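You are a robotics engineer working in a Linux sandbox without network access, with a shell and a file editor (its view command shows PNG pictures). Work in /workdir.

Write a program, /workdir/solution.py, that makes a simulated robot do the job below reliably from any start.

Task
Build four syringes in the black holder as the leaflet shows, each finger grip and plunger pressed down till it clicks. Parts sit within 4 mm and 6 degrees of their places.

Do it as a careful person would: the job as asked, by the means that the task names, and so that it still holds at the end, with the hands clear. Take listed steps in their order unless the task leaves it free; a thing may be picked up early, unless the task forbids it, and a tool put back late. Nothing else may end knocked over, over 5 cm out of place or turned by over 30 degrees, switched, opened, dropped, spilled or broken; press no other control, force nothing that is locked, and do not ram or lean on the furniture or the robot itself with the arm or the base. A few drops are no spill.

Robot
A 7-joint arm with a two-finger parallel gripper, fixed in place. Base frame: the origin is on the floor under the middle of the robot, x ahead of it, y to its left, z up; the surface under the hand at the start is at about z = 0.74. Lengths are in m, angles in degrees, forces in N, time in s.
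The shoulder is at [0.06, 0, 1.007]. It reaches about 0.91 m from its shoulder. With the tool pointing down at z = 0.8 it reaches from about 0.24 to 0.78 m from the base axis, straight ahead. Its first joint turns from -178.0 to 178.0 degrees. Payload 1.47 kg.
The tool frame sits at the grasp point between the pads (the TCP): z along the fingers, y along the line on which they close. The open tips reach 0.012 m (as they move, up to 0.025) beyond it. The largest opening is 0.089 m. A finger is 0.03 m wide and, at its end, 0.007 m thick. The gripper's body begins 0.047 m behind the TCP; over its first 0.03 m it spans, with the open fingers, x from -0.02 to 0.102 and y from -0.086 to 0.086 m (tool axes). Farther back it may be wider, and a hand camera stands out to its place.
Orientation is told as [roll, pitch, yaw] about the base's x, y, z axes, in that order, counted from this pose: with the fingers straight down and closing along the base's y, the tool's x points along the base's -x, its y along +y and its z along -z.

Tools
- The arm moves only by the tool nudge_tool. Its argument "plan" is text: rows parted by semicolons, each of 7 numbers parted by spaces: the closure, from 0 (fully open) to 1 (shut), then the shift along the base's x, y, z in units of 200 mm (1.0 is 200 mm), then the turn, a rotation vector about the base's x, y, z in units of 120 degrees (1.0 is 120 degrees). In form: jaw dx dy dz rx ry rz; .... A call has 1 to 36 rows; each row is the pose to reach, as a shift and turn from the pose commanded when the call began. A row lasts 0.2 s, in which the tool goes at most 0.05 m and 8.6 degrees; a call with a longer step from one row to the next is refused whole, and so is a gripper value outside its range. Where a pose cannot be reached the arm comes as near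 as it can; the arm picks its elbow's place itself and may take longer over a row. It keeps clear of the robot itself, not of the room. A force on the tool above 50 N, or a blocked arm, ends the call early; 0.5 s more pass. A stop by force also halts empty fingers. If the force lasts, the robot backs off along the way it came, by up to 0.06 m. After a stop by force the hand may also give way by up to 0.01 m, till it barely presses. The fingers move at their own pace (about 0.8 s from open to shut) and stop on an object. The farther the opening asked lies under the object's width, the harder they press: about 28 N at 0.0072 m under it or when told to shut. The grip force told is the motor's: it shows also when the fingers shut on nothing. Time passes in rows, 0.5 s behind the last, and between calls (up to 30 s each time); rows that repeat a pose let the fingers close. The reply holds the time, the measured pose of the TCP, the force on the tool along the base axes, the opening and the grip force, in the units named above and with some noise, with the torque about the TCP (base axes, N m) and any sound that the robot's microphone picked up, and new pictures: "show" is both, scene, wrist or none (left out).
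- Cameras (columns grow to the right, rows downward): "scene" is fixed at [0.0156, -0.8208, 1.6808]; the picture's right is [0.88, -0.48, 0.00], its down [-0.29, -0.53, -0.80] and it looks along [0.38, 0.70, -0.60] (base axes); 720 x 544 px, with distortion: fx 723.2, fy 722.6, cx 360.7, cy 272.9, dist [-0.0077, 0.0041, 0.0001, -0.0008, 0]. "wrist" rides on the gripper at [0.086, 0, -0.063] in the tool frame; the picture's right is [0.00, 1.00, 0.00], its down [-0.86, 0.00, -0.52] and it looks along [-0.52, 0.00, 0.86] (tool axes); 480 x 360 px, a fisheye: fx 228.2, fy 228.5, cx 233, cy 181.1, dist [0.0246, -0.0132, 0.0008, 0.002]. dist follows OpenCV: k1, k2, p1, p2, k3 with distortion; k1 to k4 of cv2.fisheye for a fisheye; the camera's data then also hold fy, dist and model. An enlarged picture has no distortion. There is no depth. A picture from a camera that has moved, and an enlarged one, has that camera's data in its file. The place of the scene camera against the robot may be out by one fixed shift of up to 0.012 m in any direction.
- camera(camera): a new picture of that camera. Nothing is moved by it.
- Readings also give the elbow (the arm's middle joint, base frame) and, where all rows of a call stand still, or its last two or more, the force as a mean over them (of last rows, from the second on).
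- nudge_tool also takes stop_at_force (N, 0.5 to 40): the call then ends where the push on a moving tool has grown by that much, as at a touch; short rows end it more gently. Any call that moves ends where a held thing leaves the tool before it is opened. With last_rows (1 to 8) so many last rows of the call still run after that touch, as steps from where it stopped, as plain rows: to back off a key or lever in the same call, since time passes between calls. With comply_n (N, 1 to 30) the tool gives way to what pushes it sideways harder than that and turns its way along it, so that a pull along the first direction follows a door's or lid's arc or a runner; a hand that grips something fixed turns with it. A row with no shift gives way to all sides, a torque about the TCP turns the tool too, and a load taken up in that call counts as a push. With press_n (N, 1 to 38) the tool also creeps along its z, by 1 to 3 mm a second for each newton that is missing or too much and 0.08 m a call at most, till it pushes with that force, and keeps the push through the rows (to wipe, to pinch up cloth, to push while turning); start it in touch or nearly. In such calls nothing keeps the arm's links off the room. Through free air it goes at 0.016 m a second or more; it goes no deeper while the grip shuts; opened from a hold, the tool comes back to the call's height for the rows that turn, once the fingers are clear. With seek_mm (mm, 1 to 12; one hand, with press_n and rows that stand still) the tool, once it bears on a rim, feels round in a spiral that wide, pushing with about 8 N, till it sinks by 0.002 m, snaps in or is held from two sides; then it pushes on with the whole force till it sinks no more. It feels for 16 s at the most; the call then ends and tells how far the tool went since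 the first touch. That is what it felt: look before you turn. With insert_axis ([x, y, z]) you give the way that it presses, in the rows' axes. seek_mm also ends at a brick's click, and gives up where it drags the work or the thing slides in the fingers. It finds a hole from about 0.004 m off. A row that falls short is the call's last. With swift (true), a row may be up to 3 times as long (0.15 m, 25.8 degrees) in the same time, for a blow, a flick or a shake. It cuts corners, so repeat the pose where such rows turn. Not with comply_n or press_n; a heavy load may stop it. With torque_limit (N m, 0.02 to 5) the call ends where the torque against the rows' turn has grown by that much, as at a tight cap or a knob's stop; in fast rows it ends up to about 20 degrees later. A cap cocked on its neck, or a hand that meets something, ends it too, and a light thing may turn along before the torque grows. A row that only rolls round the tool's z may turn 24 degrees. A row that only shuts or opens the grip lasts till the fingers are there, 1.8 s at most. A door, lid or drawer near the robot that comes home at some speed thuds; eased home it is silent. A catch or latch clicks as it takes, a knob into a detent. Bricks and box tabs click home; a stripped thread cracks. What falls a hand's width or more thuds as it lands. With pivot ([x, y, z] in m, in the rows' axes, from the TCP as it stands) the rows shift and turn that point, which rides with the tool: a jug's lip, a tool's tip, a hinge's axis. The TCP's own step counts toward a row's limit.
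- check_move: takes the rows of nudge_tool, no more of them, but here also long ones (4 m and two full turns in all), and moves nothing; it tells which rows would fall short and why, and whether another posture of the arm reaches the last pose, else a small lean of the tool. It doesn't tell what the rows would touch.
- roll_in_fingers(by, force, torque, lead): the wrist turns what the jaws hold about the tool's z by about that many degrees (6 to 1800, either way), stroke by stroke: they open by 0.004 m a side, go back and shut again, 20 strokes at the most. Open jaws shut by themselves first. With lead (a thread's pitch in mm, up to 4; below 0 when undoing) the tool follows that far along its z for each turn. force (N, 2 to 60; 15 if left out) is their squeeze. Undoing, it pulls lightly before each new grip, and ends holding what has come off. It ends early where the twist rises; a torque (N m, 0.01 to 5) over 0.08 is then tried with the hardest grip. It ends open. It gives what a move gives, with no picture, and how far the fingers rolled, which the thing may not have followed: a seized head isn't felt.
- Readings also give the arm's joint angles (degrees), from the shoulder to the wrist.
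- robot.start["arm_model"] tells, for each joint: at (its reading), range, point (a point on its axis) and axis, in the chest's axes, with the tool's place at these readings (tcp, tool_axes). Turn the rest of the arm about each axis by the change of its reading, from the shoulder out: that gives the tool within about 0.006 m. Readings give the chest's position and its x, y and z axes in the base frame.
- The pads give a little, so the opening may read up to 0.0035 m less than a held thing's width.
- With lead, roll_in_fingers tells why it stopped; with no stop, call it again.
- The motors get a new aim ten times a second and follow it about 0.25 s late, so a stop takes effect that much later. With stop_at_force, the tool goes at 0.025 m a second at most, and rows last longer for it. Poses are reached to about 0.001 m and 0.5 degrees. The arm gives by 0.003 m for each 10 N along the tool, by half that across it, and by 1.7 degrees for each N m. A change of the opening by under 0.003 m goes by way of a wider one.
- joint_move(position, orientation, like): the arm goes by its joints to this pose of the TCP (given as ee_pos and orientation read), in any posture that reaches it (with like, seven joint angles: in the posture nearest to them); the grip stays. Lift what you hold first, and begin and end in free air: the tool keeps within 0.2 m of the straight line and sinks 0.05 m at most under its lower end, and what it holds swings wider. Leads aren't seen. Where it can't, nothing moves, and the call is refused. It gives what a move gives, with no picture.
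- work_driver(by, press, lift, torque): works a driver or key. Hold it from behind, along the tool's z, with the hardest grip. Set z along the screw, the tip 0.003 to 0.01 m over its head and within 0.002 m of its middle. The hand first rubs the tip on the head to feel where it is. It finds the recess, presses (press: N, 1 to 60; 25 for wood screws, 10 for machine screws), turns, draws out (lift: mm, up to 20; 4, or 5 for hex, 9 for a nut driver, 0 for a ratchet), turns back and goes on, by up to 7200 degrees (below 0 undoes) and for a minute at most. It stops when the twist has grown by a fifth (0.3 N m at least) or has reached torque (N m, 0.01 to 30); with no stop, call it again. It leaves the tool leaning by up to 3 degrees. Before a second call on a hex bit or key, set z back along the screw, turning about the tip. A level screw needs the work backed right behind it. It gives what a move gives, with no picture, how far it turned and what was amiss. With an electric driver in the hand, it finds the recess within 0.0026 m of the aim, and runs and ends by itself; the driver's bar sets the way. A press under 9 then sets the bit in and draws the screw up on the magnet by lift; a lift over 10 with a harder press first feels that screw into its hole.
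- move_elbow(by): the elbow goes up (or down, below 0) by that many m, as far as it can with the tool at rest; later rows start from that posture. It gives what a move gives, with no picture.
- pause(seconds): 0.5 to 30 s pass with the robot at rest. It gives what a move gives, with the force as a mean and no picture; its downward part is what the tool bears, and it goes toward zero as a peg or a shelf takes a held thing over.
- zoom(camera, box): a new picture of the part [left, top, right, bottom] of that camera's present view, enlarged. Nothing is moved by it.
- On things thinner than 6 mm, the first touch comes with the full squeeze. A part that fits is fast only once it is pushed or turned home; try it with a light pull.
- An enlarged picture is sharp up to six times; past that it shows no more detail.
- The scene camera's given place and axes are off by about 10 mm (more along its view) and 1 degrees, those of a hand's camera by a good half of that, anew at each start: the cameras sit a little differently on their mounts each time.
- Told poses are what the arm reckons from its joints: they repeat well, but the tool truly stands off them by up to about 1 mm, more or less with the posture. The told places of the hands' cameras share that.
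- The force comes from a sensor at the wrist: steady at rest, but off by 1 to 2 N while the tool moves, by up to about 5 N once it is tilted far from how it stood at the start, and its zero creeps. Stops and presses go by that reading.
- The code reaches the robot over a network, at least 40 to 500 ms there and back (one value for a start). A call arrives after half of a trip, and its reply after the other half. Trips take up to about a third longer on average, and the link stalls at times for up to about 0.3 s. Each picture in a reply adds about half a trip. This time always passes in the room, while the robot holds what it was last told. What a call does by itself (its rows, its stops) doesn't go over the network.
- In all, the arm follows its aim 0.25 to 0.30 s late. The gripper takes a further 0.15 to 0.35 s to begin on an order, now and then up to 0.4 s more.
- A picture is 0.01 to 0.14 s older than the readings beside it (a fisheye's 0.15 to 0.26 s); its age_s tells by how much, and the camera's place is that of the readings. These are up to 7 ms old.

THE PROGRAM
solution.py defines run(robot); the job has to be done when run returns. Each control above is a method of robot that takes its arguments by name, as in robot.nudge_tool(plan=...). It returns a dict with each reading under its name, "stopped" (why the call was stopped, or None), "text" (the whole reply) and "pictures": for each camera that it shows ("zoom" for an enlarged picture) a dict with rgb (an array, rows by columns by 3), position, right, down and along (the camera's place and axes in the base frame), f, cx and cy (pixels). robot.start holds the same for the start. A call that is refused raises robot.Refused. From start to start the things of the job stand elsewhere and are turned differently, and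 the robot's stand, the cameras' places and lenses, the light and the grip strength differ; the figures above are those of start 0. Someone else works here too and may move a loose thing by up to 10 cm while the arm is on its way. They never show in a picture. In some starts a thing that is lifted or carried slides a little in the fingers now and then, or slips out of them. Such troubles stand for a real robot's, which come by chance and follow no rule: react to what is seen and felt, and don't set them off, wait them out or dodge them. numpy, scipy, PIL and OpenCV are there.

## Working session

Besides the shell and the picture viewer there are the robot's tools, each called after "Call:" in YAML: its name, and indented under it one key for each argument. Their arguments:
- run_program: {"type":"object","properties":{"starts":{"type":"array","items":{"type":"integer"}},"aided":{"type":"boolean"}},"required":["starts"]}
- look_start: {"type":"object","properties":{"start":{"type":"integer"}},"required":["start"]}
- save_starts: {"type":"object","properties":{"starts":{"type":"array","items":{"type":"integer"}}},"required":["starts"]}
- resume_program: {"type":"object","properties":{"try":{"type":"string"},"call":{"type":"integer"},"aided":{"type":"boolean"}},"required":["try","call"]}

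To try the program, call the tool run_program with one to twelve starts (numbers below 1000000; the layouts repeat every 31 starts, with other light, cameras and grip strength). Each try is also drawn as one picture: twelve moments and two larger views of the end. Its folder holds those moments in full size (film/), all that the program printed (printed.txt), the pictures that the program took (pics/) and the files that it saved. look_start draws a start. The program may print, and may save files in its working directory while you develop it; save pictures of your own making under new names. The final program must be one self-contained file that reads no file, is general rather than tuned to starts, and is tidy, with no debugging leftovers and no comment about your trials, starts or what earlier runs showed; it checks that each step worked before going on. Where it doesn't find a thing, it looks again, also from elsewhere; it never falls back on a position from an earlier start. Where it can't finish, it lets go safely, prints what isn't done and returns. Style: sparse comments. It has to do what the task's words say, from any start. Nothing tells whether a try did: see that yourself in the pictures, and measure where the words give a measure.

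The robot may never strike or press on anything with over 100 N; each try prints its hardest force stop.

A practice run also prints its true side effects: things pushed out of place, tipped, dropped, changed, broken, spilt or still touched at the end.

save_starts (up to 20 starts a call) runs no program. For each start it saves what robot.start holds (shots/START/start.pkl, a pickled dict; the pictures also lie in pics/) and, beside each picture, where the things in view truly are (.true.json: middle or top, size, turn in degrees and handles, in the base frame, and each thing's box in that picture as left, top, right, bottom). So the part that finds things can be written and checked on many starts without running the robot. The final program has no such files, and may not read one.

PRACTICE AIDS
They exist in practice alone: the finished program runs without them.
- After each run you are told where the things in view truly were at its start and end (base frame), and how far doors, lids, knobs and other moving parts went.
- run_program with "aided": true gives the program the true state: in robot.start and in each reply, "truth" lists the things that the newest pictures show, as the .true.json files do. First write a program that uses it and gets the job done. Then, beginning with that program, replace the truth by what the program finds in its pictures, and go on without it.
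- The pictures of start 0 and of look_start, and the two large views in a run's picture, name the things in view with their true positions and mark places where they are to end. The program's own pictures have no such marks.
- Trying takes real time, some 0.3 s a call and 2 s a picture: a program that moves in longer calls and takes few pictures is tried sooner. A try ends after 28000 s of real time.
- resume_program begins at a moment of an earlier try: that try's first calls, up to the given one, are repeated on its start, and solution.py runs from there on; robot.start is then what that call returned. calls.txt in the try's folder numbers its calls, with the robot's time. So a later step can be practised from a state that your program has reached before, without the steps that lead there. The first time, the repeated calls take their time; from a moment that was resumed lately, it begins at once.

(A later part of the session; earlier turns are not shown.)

Call:
run_program:
  starts: [320,321,322,323,324,325,326,327,328,329,330,331]
  aided: false

```text
start 320: the program ran to its end; ended at 860 s after 401 calls; force stops 0; side effects: none; picture: runs/046_start320/film.png
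truly, at the start (base frame, m): glass barrel middle [0.77, 0.374, 0.793], turned 76.0 degrees; glass barrel middle [0.499, 0.168, 0.793], turned 42.0 degrees; glass barrel middle [0.709, 0.524, 0.793], turned -135.0 degrees; glass barrel middle [0.614, 0.321, 0.793], turned -59.0 degrees; finger grip middle [0.501, 0.249, 0.745], turned -123.0 degrees; plunger middle [0.681, -0.231, 0.807], turned -95.0 degrees; finger grip middle [0.516, -0.143, 0.745], turned 89.0 degrees; plunger middle [0.677, -0.281, 0.807], turned -75.0 degrees; finger grip middle [0.753, 0.08, 0.745], turned -108.0 degrees; plunger middle [0.673, -0.331, 0.807], turned -55.0 degrees; finger grip middle [0.714, -0.114, 0.745], turned 4.0 degrees; plunger middle [0.669, -0.38, 0.807], turned -35.0 degrees; plunger stand middle [0.675, -0.306, 0.755], turned -5.0 degrees
truly, at the end (base frame, m): glass barrel middle [0.638, -0.102, 0.802], turned -120.0 degrees; glass barrel middle [0.638, 0.153, 0.801], turned -90.0 degrees; glass barrel middle [0.638, -0.037, 0.802], turned 91.0 degrees; glass barrel middle [0.639, 0.218, 0.801], turned 90.0 degrees; finger grip middle [0.639, 0.218, 0.855], turned -90.0 degrees; plunger middle [0.638, -0.037, 0.83], turned -5.0 degrees; finger grip middle [0.638, -0.102, 0.855], turned -90.0 degrees; plunger middle [0.638, 0.153, 0.83], turned 41.0 degrees; finger grip middle [0.638, 0.153, 0.855], turned 91.0 degrees; plunger middle [0.639, 0.218, 0.83], turned -175.0 degrees; finger grip middle [0.638, -0.038, 0.855], turned -92.0 degrees; plunger middle [0.638, -0.102, 0.83], turned 40.0 degrees
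All four syringes are built.

start 321: the program ran to its end; ended at 718 s after 390 calls; force stops 0; side effects: none; picture: runs/046_start321/film.png
truly, at the start (base frame, m): glass barrel middle [0.666, 0.464, 0.793], turned 38.0 degrees; glass barrel middle [0.51, 0.386, 0.793], turned 39.0 degrees; glass barrel middle [0.518, -0.024, 0.759], turned -47.0 degrees; glass barrel middle [0.427, -0.055, 0.793], turned 9.0 degrees; finger grip middle [0.265, -0.053, 0.745], turned -80.0 degrees; plunger middle [0.546, -0.261, 0.807], turned -70.0 degrees; finger grip middle [0.625, -0.091, 0.745], turned 118.0 degrees; plunger middle [0.563, -0.308, 0.807], turned -50.0 degrees; finger grip middle [0.411, 0.225, 0.745], turned -178.0 degrees; plunger middle [0.581, -0.355, 0.807], turned -30.0 degrees; finger grip middle [0.691, -0.224, 0.745], turned -113.0 degrees; plunger middle [0.598, -0.402, 0.807], turned -10.0 degrees; plunger stand middle [0.572, -0.331, 0.755], turned 20.0 degrees
truly, at the end (base frame, m): glass barrel middle [0.538, -0.152, 0.801], turned 111.0 degrees; glass barrel middle [0.538, 0.103, 0.801], turned -65.0 degrees; glass barrel middle [0.538, -0.087, 0.801], turned -46.0 degrees; glass barrel middle [0.538, 0.168, 0.802], turned 10.0 degrees; finger grip middle [0.538, -0.087, 0.855], turned 90.0 degrees; plunger middle [0.538, -0.152, 0.83], turned -10.0 degrees; finger grip middle [0.538, -0.152, 0.855], turned 91.0 degrees; plunger middle [0.538, 0.168, 0.83], turned 11.0 degrees; finger grip middle [0.538, 0.168, 0.855], turned 90.0 degrees; plunger middle [0.538, 0.103, 0.83], turned -75.0 degrees; finger grip middle [0.538, 0.103, 0.855], turned -89.0 degrees; plunger middle [0.538, -0.087, 0.83],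 turned 65.0 degrees; barrel stand middle [0.608, 0.308, 0.767], turned 0.0 degrees; leaflet middle [0.814, 0.056, 0.873], turned -91.0 degrees
All four syringes are built.

start 322: the program ran to its end; ended at 773 s after 420 calls; force stops 0; side effects: none; picture: runs/046_start322/film.png
truly, at the start (base frame, m): glass barrel middle [0.553, 0.541, 0.793], turned -85.0 degrees; glass barrel middle [0.701, 0.334, 0.753], turned -108.0 degrees; glass barrel middle [0.627, 0.117, 0.793], turned -22.0 degrees; glass barrel middle [0.469, 0.142, 0.793], turned -137.0 degrees; finger grip middle [0.332, 0.256, 0.745], turned -152.0 degrees; plunger middle [0.5, -0.173, 0.807], turned -75.0 degrees; finger grip middle [0.465, 0.342, 0.745], turned -43.0 degrees; plunger middle [0.513, -0.221, 0.807], turned -55.0 degrees; finger grip middle [0.654, -0.237, 0.745], turned 155.0 degrees; plunger middle [0.526, -0.269, 0.807], turned -35.0 degrees; finger grip middle [0.649, 0.224, 0.745], turned 37.0 degrees; plunger middle [0.539, -0.317, 0.807], turned -15.0 degrees; plunger stand middle [0.519, -0.245, 0.755], turned 15.0 degrees; leaflet middle [0.832, 0.121, 0.873], turned -98.0 degrees
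truly, at the end (base frame, m): glass barrel middle [0.538, 0.268, 0.801], turned -146.0 degrees; glass barrel middle [0.538, 0.203, 0.801], turned 83.0 degrees; glass barrel middle [0.538, -0.052, 0.802], turned -38.0 degrees; glass barrel middle [0.538, 0.013, 0.801], turned 133.0 degrees; finger grip middle [0.538, 0.013, 0.855], turned 90.0 degrees; plunger middle [0.538, 0.268, 0.83], turned 0.0 degrees; finger grip middle [0.538, -0.052, 0.855], turned 90.0 degrees; plunger middle [0.538, 0.203, 0.83], turned 20.0 degrees; finger grip middle [0.538, 0.268, 0.855], turned -90.0 degrees; plunger middle [0.538, -0.052, 0.83], turned 101.0 degrees; finger grip middle [0.538, 0.203, 0.855], turned 90.0 degrees; plunger middle [0.538, 0.013, 0.83], turned 60.0 degrees; barrel stand middle [0.608, 0.39, 0.767], turned 8.0 degrees
All four syringes are built.

start 323: the program ran to its end; ended at 768 s after 401 calls; force stops 0; side effects: none; picture: runs/046_start323/film.png
truly, at the start (base frame, m): glass barrel middle [0.442, 0.389, 0.793], turned -174.0 degrees; glass barrel middle [0.439, 0.273, 0.793], turned 175.0 degrees; glass barrel middle [0.517, 0.224, 0.801], turned 118.0 degrees; glass barrel middle [0.593, 0.158, 0.753], turned 23.0 degrees; finger grip middle [0.406, 0.035, 0.745], turned -174.0 degrees; plunger middle [0.551, -0.152, 0.807], turned -87.0 degrees; finger grip middle [0.413, -0.039, 0.745], turned 161.0 degrees; plunger middle [0.554, -0.202, 0.807], turned -67.0 degrees; finger grip middle [0.423, 0.119, 0.745], turned 28.0 degrees; plunger middle [0.556, -0.252, 0.807], turned -47.0 degrees; finger grip middle [0.644, 0.061, 0.745], turned 69.0 degrees; plunger middle [0.559, -0.302, 0.807], turned -27.0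 degrees; barrel stand middle [0.608, 0.408, 0.767], turned 0.0 degrees; leaflet middle [0.799, 0.214, 0.873], turned -86.0 degrees
truly, at the end (base frame, m): glass barrel middle [0.538, 0.268, 0.801], turned 47.0 degrees; glass barrel middle [0.538, 0.013, 0.801], turned 145.0 degrees; glass barrel middle [0.538, -0.052, 0.801], turned 11.0 degrees; glass barrel middle [0.538, 0.203, 0.801], turned -86.0 degrees; finger grip middle [0.538, 0.013, 0.855], turned 90.0 degrees; plunger middle [0.538, -0.052, 0.83], turned 3.0 degrees; finger grip middle [0.538, -0.052, 0.855], turned -90.0 degrees; plunger middle [0.538, 0.268, 0.83], turned -172.0 degrees; finger grip middle [0.538, 0.203, 0.855], turned 89.0 degrees; plunger middle [0.538, 0.203, 0.83], turned -47.0 degrees; finger grip middle [0.538, 0.268, 0.855], turned -89.0 degrees; plunger middle [0.538, 0.013, 0.83], turned -117.0 degrees; barrel stand middle [0.608, 0.408, 0.767], turned 0.0 degrees; leaflet middle [0.799, 0.214, 0.873], turned -86.0 degrees
All four syringes are built.

start 324: the program ran to its end; ended at 774 s after 425 calls; force stops 0; side effects: none; picture: runs/046_start324/film.png
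truly, at the start (base frame, m): glass barrel middle [0.694, -0.012, 0.793], turned -161.0 degrees; glass barrel middle [0.821, -0.013, 0.793], turned 138.0 degrees; glass barrel middle [0.585, -0.031, 0.793], turned -145.0 degrees; glass barrel middle [0.616, -0.203, 0.759], turned 43.0 degrees; finger grip middle [0.643, -0.294, 0.745], turned -16.0 degrees; plunger middle [0.511, -0.497, 0.807], turned -112.0 degrees; finger grip middle [0.701, -0.22, 0.745], turned 1.0 degrees; plunger middle [0.493, -0.543, 0.807], turned -92.0 degrees; finger grip middle [0.27, -0.348, 0.745], turned -23.0 degrees; plunger middle [0.474, -0.59, 0.807], turned -72.0 degrees; finger grip middle [0.431, -0.315, 0.745], turned -83.0 degrees; plunger middle [0.455, -0.636, 0.807], turned -52.0 degrees
truly, at the end (base frame, m): glass barrel middle [0.531, -0.3, 0.801], turned -162.0 degrees; glass barrel middle [0.711, -0.12, 0.802], turned 34.0 degrees; glass barrel middle [0.485, -0.346, 0.801], turned -80.0 degrees; glass barrel middle [0.666, -0.165, 0.801], turned -64.0 degrees; finger grip middle [0.711, -0.12, 0.855], turned -135.0 degrees; plunger middle [0.666, -0.165, 0.83], turned 147.0 degrees; finger grip middle [0.531, -0.3, 0.855], turned -135.0 degrees; plunger middle [0.485, -0.346, 0.83], turned -17.0 degrees; finger grip middle [0.666, -0.165, 0.855], turned -135.0 degrees; plunger middle [0.711, -0.12, 0.83], turned 3.0 degrees; finger grip middle [0.485, -0.346, 0.855], turned -132.0 degrees; plunger middle [0.531, -0.3, 0.83], turned 8.0 degrees
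All four syringes are built.

start 325: the program ran to its end; ended at 830 s after 425 calls; force stops 0; side effects: none; picture: runs/046_start325/film.png
truly, at the start (base frame, m): glass barrel middle [0.682, 0.226, 0.793], turned -122.0 degrees; glass barrel middle [0.753, 0.198, 0.793], turned -176.0 degrees; glass barrel middle [0.636, 0.466, 0.793], turned -32.0 degrees; glass barrel middle [0.707, 0.099, 0.793], turned -23.0 degrees; finger grip middle [0.482, 0.033, 0.745], turned 173.0 degrees; plunger middle [0.696, -0.137, 0.807], turned -90.0 degrees; finger grip middle [0.598, 0.376, 0.745], turned 136.0 degrees; plunger middle [0.696, -0.187, 0.807], turned -70.0 degrees; finger grip middle [0.47, 0.117, 0.745], turned 154.0 degrees; plunger middle [0.697, -0.237, 0.807], turned -50.0 degrees; finger grip middle [0.602, -0.156, 0.745], turned -10.0 degrees; plunger middle [0.697, -0.287, 0.807], turned -30.0 degrees; plunger stand middle [0.697, -0.212, 0.755], turned 0.0 degrees
truly, at the end (base frame, m): glass barrel middle [0.638, -0.052, 0.801], turned -76.0 degrees; glass barrel middle [0.638, 0.268, 0.801], turned -150.0 degrees; glass barrel middle [0.638, 0.013, 0.801], turned -15.0 degrees; glass barrel middle [0.638, 0.203, 0.801], turned -97.0 degrees; finger grip middle [0.638, 0.013, 0.855], turned 90.0 degrees; plunger middle [0.638, -0.052, 0.83], turned -74.0 degrees; finger grip middle [0.638, 0.268, 0.855], turned 90.0 degrees; plunger middle [0.638, 0.013, 0.83], turned -160.0 degrees; finger grip middle [0.638, -0.052, 0.855], turned -89.0 degrees; plunger middle [0.638, 0.268, 0.83], turned 40.0 degrees; finger grip middle [0.638, 0.203, 0.855], turned 91.0 degrees; plunger middle [0.638, 0.203, 0.83],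 turned -45.0 degrees
Setback: stopped in row 15: the held thing left the tool; the commanded pose is now the measured one.
All four syringes are built.

start 326: the program ran to its end; ended at 850 s after 420 calls; force stops 0; side effects: none; picture: runs/046_start326/film.png
truly, at the start (base frame, m): glass barrel middle [0.488, 0.432, 0.793], turned -142.0 degrees; glass barrel middle [0.597, 0.192, 0.793], turned 20.0 degrees; glass barrel middle [0.459, 0.055, 0.793], turned 31.0 degrees; glass barrel middle [0.599, 0.137, 0.793], turned -66.0 degrees; finger grip middle [0.437, 0.278, 0.745], turned -42.0 degrees; plunger middle [0.606, -0.229, 0.807], turned -58.0 degrees; finger grip middle [0.385, -0.077, 0.745], turned -63.0 degrees; plunger middle [0.632, -0.271, 0.807], turned -38.0 degrees; finger grip middle [0.346, 0.056, 0.745], turned 105.0 degrees; plunger middle [0.659, -0.313, 0.807], turned -18.0 degrees; finger grip middle [0.643, 0.046, 0.745], turned 124.0 degrees; plunger middle [0.686, -0.356, 0.807], turned 2.0 degrees; plunger stand middle [0.646, -0.292, 0.755], turned 32.0 degrees
truly, at the end (base frame, m): glass barrel middle [0.538, 0.153, 0.801], turned -152.0 degrees; glass barrel middle [0.538, -0.037, 0.801], turned -30.0 degrees; glass barrel middle [0.538, 0.218, 0.801], turned 174.0 degrees; finger grip middle [0.538, -0.102, 0.855], turned 90.0 degrees; plunger middle [0.538, 0.218, 0.83], turned -13.0 degrees; finger grip middle [0.538, 0.218, 0.855], turned -90.0 degrees; plunger middle [0.538, 0.153, 0.83], turned 22.0 degrees; finger grip middle [0.538, 0.153, 0.855], turned -89.0 degrees; plunger middle [0.538, -0.102, 0.83], turned -17.0 degrees; finger grip middle [0.538, -0.037, 0.855], turned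 91.0 degrees; plunger middle [0.538, -0.037, 0.83], turned 47.0 degrees; barrel stand middle [0.608, 0.358, 0.767], turned 0.0 degrees; leaflet middle [0.81, 0.169, 0.873], turned -87.0 degrees
Setback: a finger grip is not where it was.
All four syringes are built.

start 327: the program ran to its end; ended at 836 s after 481 calls; force stops 0; side effects: none; picture: runs/046_start327/film.png
truly, at the start (base frame, m): glass barrel middle [0.483, 0.42, 0.793], turned -171.0 degrees; glass barrel middle [0.641, 0.476, 0.793], turned -127.0 degrees; glass barrel middle [0.61, 0.082, 0.793], turned 122.0 degrees; glass barrel middle [0.491, 0.018, 0.793], turned 143.0 degrees; finger grip middle [0.396, 0.243, 0.745], turned -82.0 degrees; plunger middle [0.607, -0.206, 0.807], turned -91.0 degrees; finger grip middle [0.413, 0.119, 0.745], turned 146.0 degrees; plunger middle [0.607, -0.256, 0.807], turned -71.0 degrees; finger grip middle [0.507, -0.257, 0.745], turned -5.0 degrees; plunger middle [0.606, -0.306, 0.807], turned -51.0 degrees; finger grip middle [0.709, -0.237, 0.745], turned -38.0 degrees; plunger middle [0.605, -0.356, 0.807], turned -31.0 degrees; plunger stand middle [0.606, -0.281, 0.755], turned -1.0 degrees
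truly, at the end (base frame, m): glass barrel middle [0.538, -0.102, 0.801], turned 64.0 degrees; glass barrel middle [0.538, 0.218, 0.802], turned -140.0 degrees; glass barrel middle [0.538, 0.153, 0.801], turned -87.0 degrees; glass barrel middle [0.538, -0.037, 0.802], turned -37.0 degrees; finger grip middle [0.538, -0.037, 0.855], turned -89.0 degrees; plunger middle [0.538, -0.102, 0.83], turned 179.0 degrees; finger grip middle [0.538, 0.153, 0.855], turned 90.0 degrees; plunger middle [0.538, -0.037, 0.83], turned 20.0 degrees; finger grip middle [0.538, -0.102, 0.855], turned 88.0 degrees; plunger middle [0.538, 0.218, 0.83], turned 39.0 degrees; finger grip middle [0.538, 0.218, 0.855], turned -91.0 degrees; plunger middle [0.538, 0.153, 0.83], turned -106.0 degrees; barrel stand middle [0.603, 0.358, 0.767], turned 10.0 degrees; leaflet middle [0.777, 0.119, 0.873], turned -91.0 degrees
Setback: a barrel cannot be seen from close by.
Setback: a barrel cannot be seen from close by.
All four syringes are built.

start 328: the program ran to its end; ended at 739 s after 396 calls; force stops 0; side effects: none; picture: runs/046_start328/film.png
truly, at the start (base frame, m): glass barrel middle [0.481, 0.169, 0.793], turned 171.0 degrees; glass barrel middle [0.553, 0.068, 0.759], turned -83.0 degrees; glass barrel middle [0.702, 0.071, 0.793], turned -24.0 degrees; glass barrel middle [0.615, 0.261, 0.76], turned 60.0 degrees; finger grip middle [0.508, -0.023, 0.745], turned 25.0 degrees; plunger middle [0.653, -0.252, 0.807], turned -74.0 degrees; finger grip middle [0.407, -0.018, 0.745], turned -163.0 degrees; plunger middle [0.666, -0.3, 0.807], turned -54.0 degrees; finger grip middle [0.452, 0.167, 0.745], turned 106.0 degrees; plunger middle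 [0.68, -0.348, 0.807], turned -34.0 degrees; finger grip middle [0.54, -0.255, 0.745], turned 126.0 degrees; plunger middle [0.694, -0.396, 0.807], turned -14.0 degrees; plunger stand middle [0.673, -0.324, 0.755], turned 16.0 degrees
truly, at the end (base frame, m): glass barrel middle [0.588, -0.087, 0.801], turned 96.0 degrees; glass barrel middle [0.588, 0.103, 0.801], turned -175.0 degrees; glass barrel middle [0.588, -0.152, 0.801], turned -83.0 degrees; glass barrel middle [0.588, 0.168, 0.801], turned 60.0 degrees; finger grip middle [0.588, 0.103, 0.855], turned 90.0 degrees; plunger middle [0.588, 0.103, 0.83], turned -14.0 degrees; finger grip middle [0.588, -0.087, 0.855], turned -90.0 degrees; plunger middle [0.588, -0.087, 0.83], turned 6.0 degrees; finger grip middle [0.588, 0.168, 0.855], turned 90.0 degrees; plunger middle [0.588, -0.152, 0.83], turned 26.0 degrees; finger grip middle [0.588, -0.152, 0.855], turned 88.0 degrees; plunger middle [0.588, 0.168, 0.83], turned 31.0 degrees; barrel stand middle [0.676, 0.259, 0.767], turned -1.0 degrees
Setback: stopped in row 4: the arm was blocked (arm near the robot's body); the commanded pose is now the measured one.
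All four syringes are built.

start 329: the program ran to its end; ended at 648 s after 380 calls; force stops 0; side effects: none; picture: runs/046_start329/film.png
truly, at the start (base frame, m): glass barrel middle [0.475, 0.284, 0.793], turned 12.0 degrees; glass barrel middle [0.396, 0.171, 0.793], turned -118.0 degrees; glass barrel middle [0.49, 0.099, 0.793], turned -169.0 degrees; glass barrel middle [0.627, 0.014, 0.793], turned 22.0 degrees; finger grip middle [0.64, 0.142, 0.745], turned 58.0 degrees; plunger middle [0.706, -0.237, 0.807], turned -100.0 degrees; finger grip middle [0.42, 0.124, 0.745], turned -37.0 degrees; plunger middle [0.698, -0.286, 0.807], turned -80.0 degrees; finger grip middle [0.409, -0.126, 0.745], turned 119.0 degrees; plunger middle [0.689, -0.335, 0.807], turned -60.0 degrees; finger grip middle [0.402, 0.207, 0.745], turned 136.0 degrees; plunger middle [0.681, -0.385, 0.807], turned -40.0 degrees; barrel stand middle [0.608, 0.308, 0.767], turned 0.0 degrees; leaflet middle [0.793, 0.106, 0.873], turned -92.0 degrees
truly, at the end (base frame, m): glass barrel middle [0.538, 0.168, 0.802], turned 28.0 degrees; glass barrel middle [0.538, -0.152, 0.801], turned -119.0 degrees; glass barrel middle [0.538, -0.087, 0.802], turned -49.0 degrees; glass barrel middle [0.538, 0.103, 0.801], turned -53.0 degrees; finger grip middle [0.538, -0.087, 0.855], turned -90.0 degrees; plunger middle [0.538, 0.168, 0.83], turned 20.0 degrees; finger grip middle [0.538, 0.103, 0.855], turned -91.0 degrees; plunger middle [0.538, -0.087, 0.83], turned -125.0 degrees; finger grip middle [0.538, -0.152, 0.855], turned 89.0 degrees; plunger middle [0.538, 0.103, 0.83], turned 15.0 degrees; finger grip middle [0.538, 0.168, 0.855], turned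 -88.0 degrees; plunger middle [0.538, -0.152, 0.83], turned 5.0 degrees; barrel stand middle [0.608, 0.308, 0.767], turned 0.0 degrees; leaflet middle [0.793, 0.106, 0.873], turned -92.0 degrees
All four syringes are built.

start 330: the program ran to its end; ended at 735 s after 392 calls; force stops 0; side effects: none; picture: runs/046_start330/film.png
truly, at the start (base frame, m): glass barrel middle [0.559, 0.433, 0.793], turned -52.0 degrees; glass barrel middle [0.537, 0.341, 0.793], turned -167.0 degrees; glass barrel middle [0.612, 0.549, 0.793], turned -95.0 degrees; glass barrel middle [0.536, 0.253, 0.793], turned 83.0 degrees; finger grip middle [0.334, 0.165, 0.745], turned 33.0 degrees; plunger middle [0.658, -0.08, 0.807], turned -112.0 degrees; finger grip middle [0.489, 0.022, 0.745], turned 171.0 degrees; plunger middle [0.639, -0.126, 0.807], turned -92.0 degrees; finger grip middle [0.406, 0.342, 0.745], turned 52.0 degrees; plunger middle [0.621, -0.173, 0.807], turned -72.0 degrees; finger grip middle [0.399, -0.115, 0.745], turned -72.0 degrees; plunger middle [0.603, -0.219, 0.807], turned -52.0 degrees
truly, at the end (base frame, m): glass barrel middle [0.588, 0.318, 0.801], turned 86.0 degrees; glass barrel middle [0.588, 0.253, 0.801], turned -138.0 degrees; glass barrel middle [0.588, 0.063, 0.801], turned 87.0 degrees; glass barrel middle [0.588, -0.002, 0.801], turned 83.0 degrees; finger grip middle [0.588, 0.253, 0.855], turned 90.0 degrees; plunger middle [0.588, 0.318, 0.83], turned 165.0 degrees; finger grip middle [0.588, 0.063, 0.855], turned -90.0 degrees; plunger middle [0.588, -0.002, 0.83], turned -61.0 degrees; finger grip middle [0.588, 0.318, 0.855], turned 90.0 degrees; plunger middle [0.588, 0.063, 0.83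], turned -147.0 degrees; finger grip middle [0.588, -0.002, 0.855], turned -90.0 degrees; plunger middle [0.588, 0.253, 0.83], turned 59.0 degrees
All four syringes are built.

start 331: the program ran to its end; ended at 1219 s after 775 calls; force stops 0; side effects: none; picture: runs/046_start331/film.png
truly, at the start (base frame, m): glass barrel middle [0.688, -0.197, 0.793], turned 68.0 degrees; glass barrel middle [0.6, -0.402, 0.752], turned 126.0 degrees; glass barrel middle [0.887, -0.272, 0.753], turned 9.0 degrees; glass barrel middle [0.449, -0.45, 0.759], turned -163.0 degrees; finger grip middle [0.523, -0.24, 0.745], turned -37.0 degrees; plunger middle [0.256, -0.522, 0.807], turned -108.0 degrees; finger grip middle [0.598, -0.455, 0.745], turned 166.0 degrees; plunger middle [0.24, -0.569, 0.807], turned -88.0 degrees; finger grip middle [0.468, -0.322, 0.745], turned -147.0 degrees; plunger middle [0.224, -0.616, 0.807], turned -68.0 degrees; finger grip middle [0.251, -0.383, 0.745], turned 7.0 degrees; plunger middle [0.208, -0.664, 0.807], turned -48.0 degrees; plunger stand middle [0.232, -0.593, 0.755], turned -18.0 degrees
truly, at the end (base frame, m): glass barrel middle [0.605, -0.297, 0.801], turned 54.0 degrees; glass barrel middle [0.56, -0.343, 0.801], turned -16.0 degrees; glass barrel middle [0.887, -0.272, 0.753], turned 9.0 degrees; glass barrel middle [0.379, -0.523, 0.801], turned -59.0 degrees; finger grip middle [0.605, -0.297, 0.855], turned -135.0 degrees; plunger middle [0.605, -0.297, 0.83], turned -34.0 degrees; finger grip middle [0.56, -0.343, 0.855], turned 46.0 degrees; plunger middle [0.379, -0.523, 0.83], turned -148.0 degrees; finger grip middle [0.379, -0.523, 0.855], turned 45.0 degrees; plunger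 middle [0.224, -0.616, 0.807], turned -68.0 degrees; finger grip middle [0.251, -0.383, 0.745], turned 7.0 degrees; plunger middle [0.56, -0.343, 0.83], turned -139.0 degrees
Setback: a barrel cannot be seen from close by.
Setback: a barrel cannot be seen from close by.
Setback: no barrel can be reached.
Setback: no barrel can be reached.
Setback: no barrel can be reached.
Setback: no barrel can be reached.
Setback: no barrel can be reached.
Setback: no barrel can be reached.
Setback: no barrel can be reached.
Setback: no barrel can be reached.
Setback: a barrel cannot be seen from close by.
Setback: no barrel can be reached.
Setback: no barrel can be reached.
Setback: no barrel can be reached.
Setback: no barrel can be reached.
Setback: no barrel can be reached.
Setback: a barrel cannot be seen from close by.
Setback: no barrel can be reached.
Setback: a barrel cannot be seen from close by.
Setback: a barrel cannot be seen from close by.
Setback: no barrel can be reached.
Setback: no barrel can be reached.
Setback: a barrel cannot be seen from close by.
Not done: 1 x barrel not fitted; 1 x finger grip not fitted; 1 x plunger not fitted.
```

```bash
cd /workdir && cmp solution.py final_c.py && echo unchanged; ls runs/046_start328; grep -n -i "block" runs/046_start328/calls.txt | head; grep -n -i "left the tool" runs/046_start325/calls.txt | head; sed -n 1,5p runs/046_start328/calls.txt | cut -c1-200
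```

```text
unchanged
calls.txt
film
film.png
pics
printed.txt
solution.py
1 5.8 s nudge_tool
2 10.8 s nudge_tool
3 12.0 s pause
4 12.2 s camera
5 18.0 s nudge_tool
```

View /workdir/runs/046_start331/film.png

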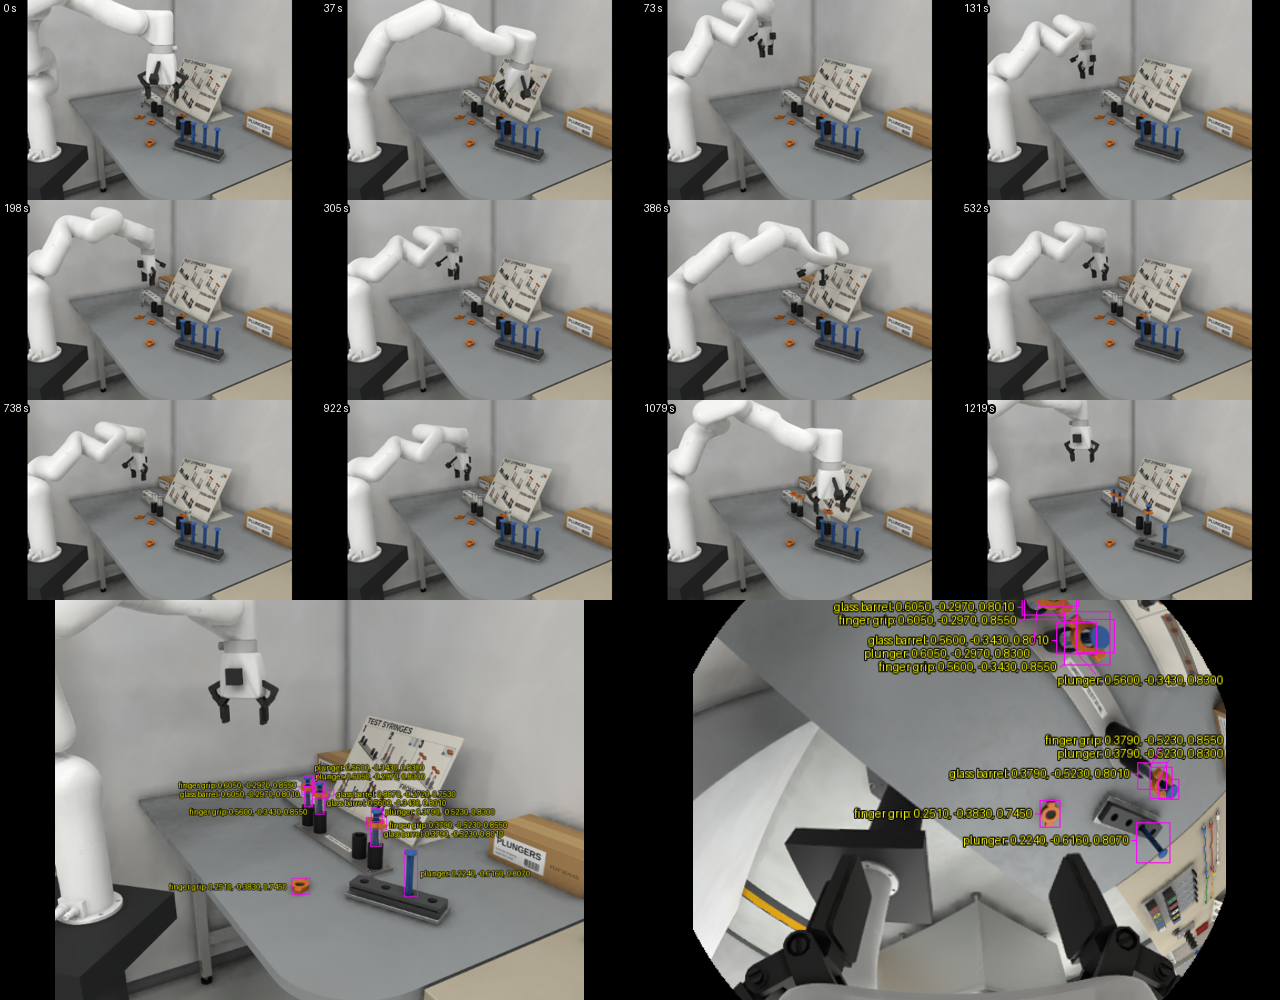

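View /workdir/runs/046_start328/film.png

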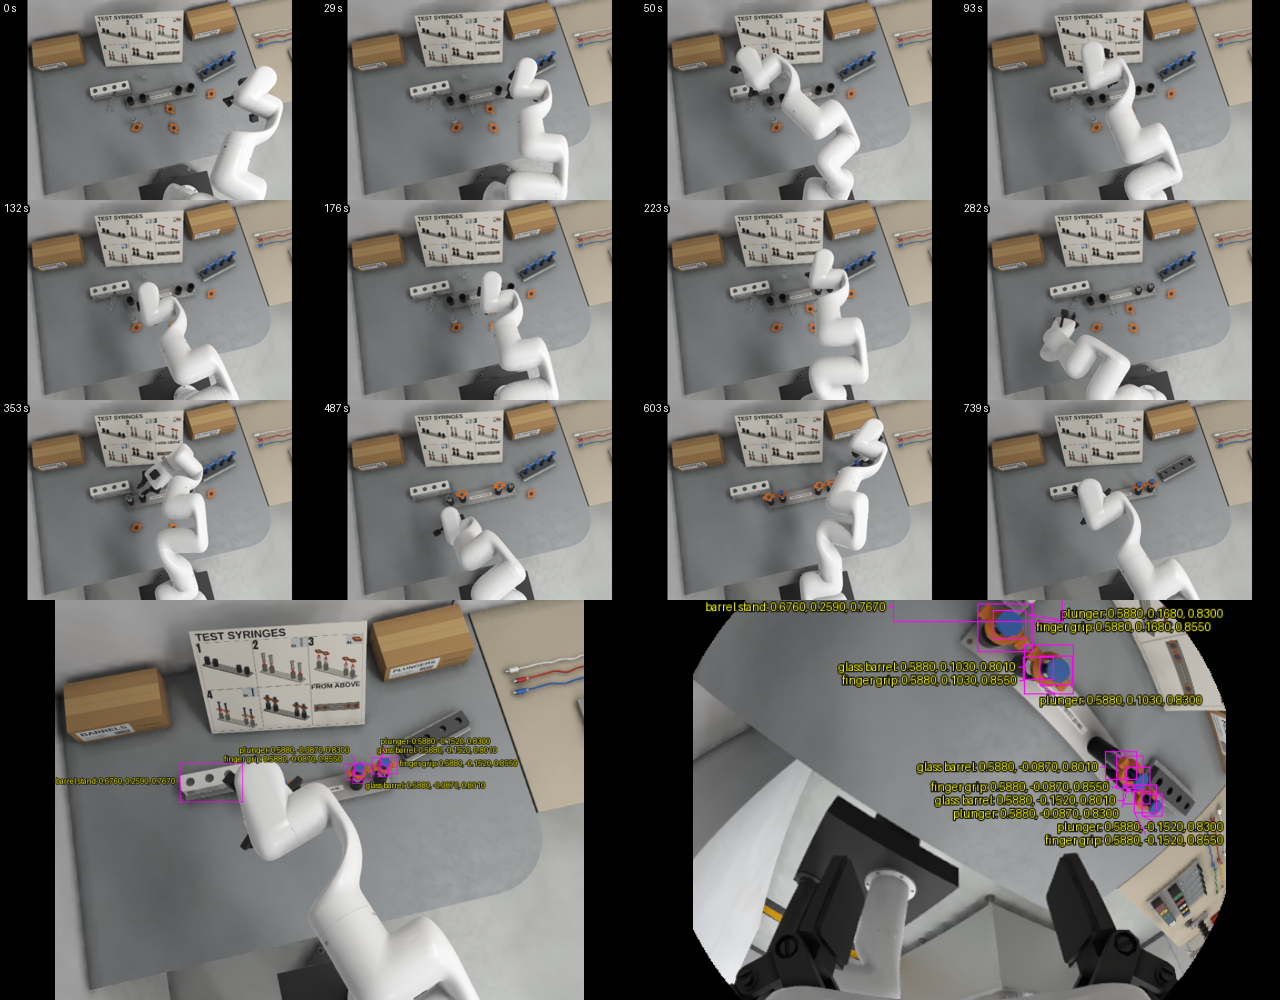

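```bash
cd /workdir; ls runs/046_start331/pics | wc -l; ls runs/046_start331/pics | head -20; cat mk.sh; cat mapload.py; ls maps | head
```

```text
728
000_scene.json
000_scene.png
000_wrist.json
000_wrist.png
006_wrist.json
006_wrist.png
011_wrist.json
011_wrist.png
018_zoom.json
018_zoom.png
022_zoom.json
022_zoom.png
026_zoom.json
026_zoom.png
029_zoom.json
029_zoom.png
033_zoom.json
033_zoom.png
037_zoom.json
037_zoom.png
cd /workdir; cat src/*.py devtail.py > solution.py; python3 -m pyflakes solution.py 2>/dev/null; python3 -c "import ast;ast.parse(open('/workdir/solution.py').read())"
import pickle,glob,sys,time
for f in sorted(glob.glob('/workdir/src/*.py')): exec(compile(open(f).read(), f, 'exec'))
KIND={k.name:k for k in KINDS}
class R: pass
def load(path):
    d=pickle.load(open(path,'rb')); r=R(); r.start=d['start']; b=Builder(r); b.holder=d['holder']; b.arm.table=d['table']; b.surveys=1
    b.fixtures={k:[Solid(p,0*Z,h,m) for p,h,m in v] for k,v in d['fixtures'].items()}
    def mk(n,p,s=True):
        q=KIND[n](p); q.sure=s; return q
    b.loose=[mk(*x) for x in d['loose']]; b.built={y:[mk(*x) for x in v] for y,v in d['built'].items()}
    return b
def plot(b,path='v/a.png',centre=None,scale=1500,extra=()):
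    c=b.holder[:2,3] if centre is None else np.array(centre)
    n=700; g=grid(np.arange(n),np.arange(n)); b.mind(); im=np.full((n*n,3),255,np.uint8)
    for z,col in ((0.1,(200,200,255)),(0.04,(150,200,150)),(0.005,(90,90,90))):
        P=np.column_stack([c[0]-(g[:,0]-n/2)/scale,c[1]-(g[:,1]-n/2)/scale,np.full(len(g),b.arm.table+z)])
        r=room(b.arm.solids,P); im[(r<0)&(r>-0.003)]=col
    im=im.reshape(n,n,3)
    for P,col in extra:
        for p in P: cv2.circle(im,(int(n/2-(p[1]-c[1])*scale),int(n/2-(p[0]-c[0])*scale)),1,col,-1)
    cv2.imwrite(path,im)
m0.pkl
m10.pkl
m11.pkl
m13.pkl
m14.pkl
m2.pkl
m21.pkl
m4.pkl
m5.pkl
m6.pkl
```

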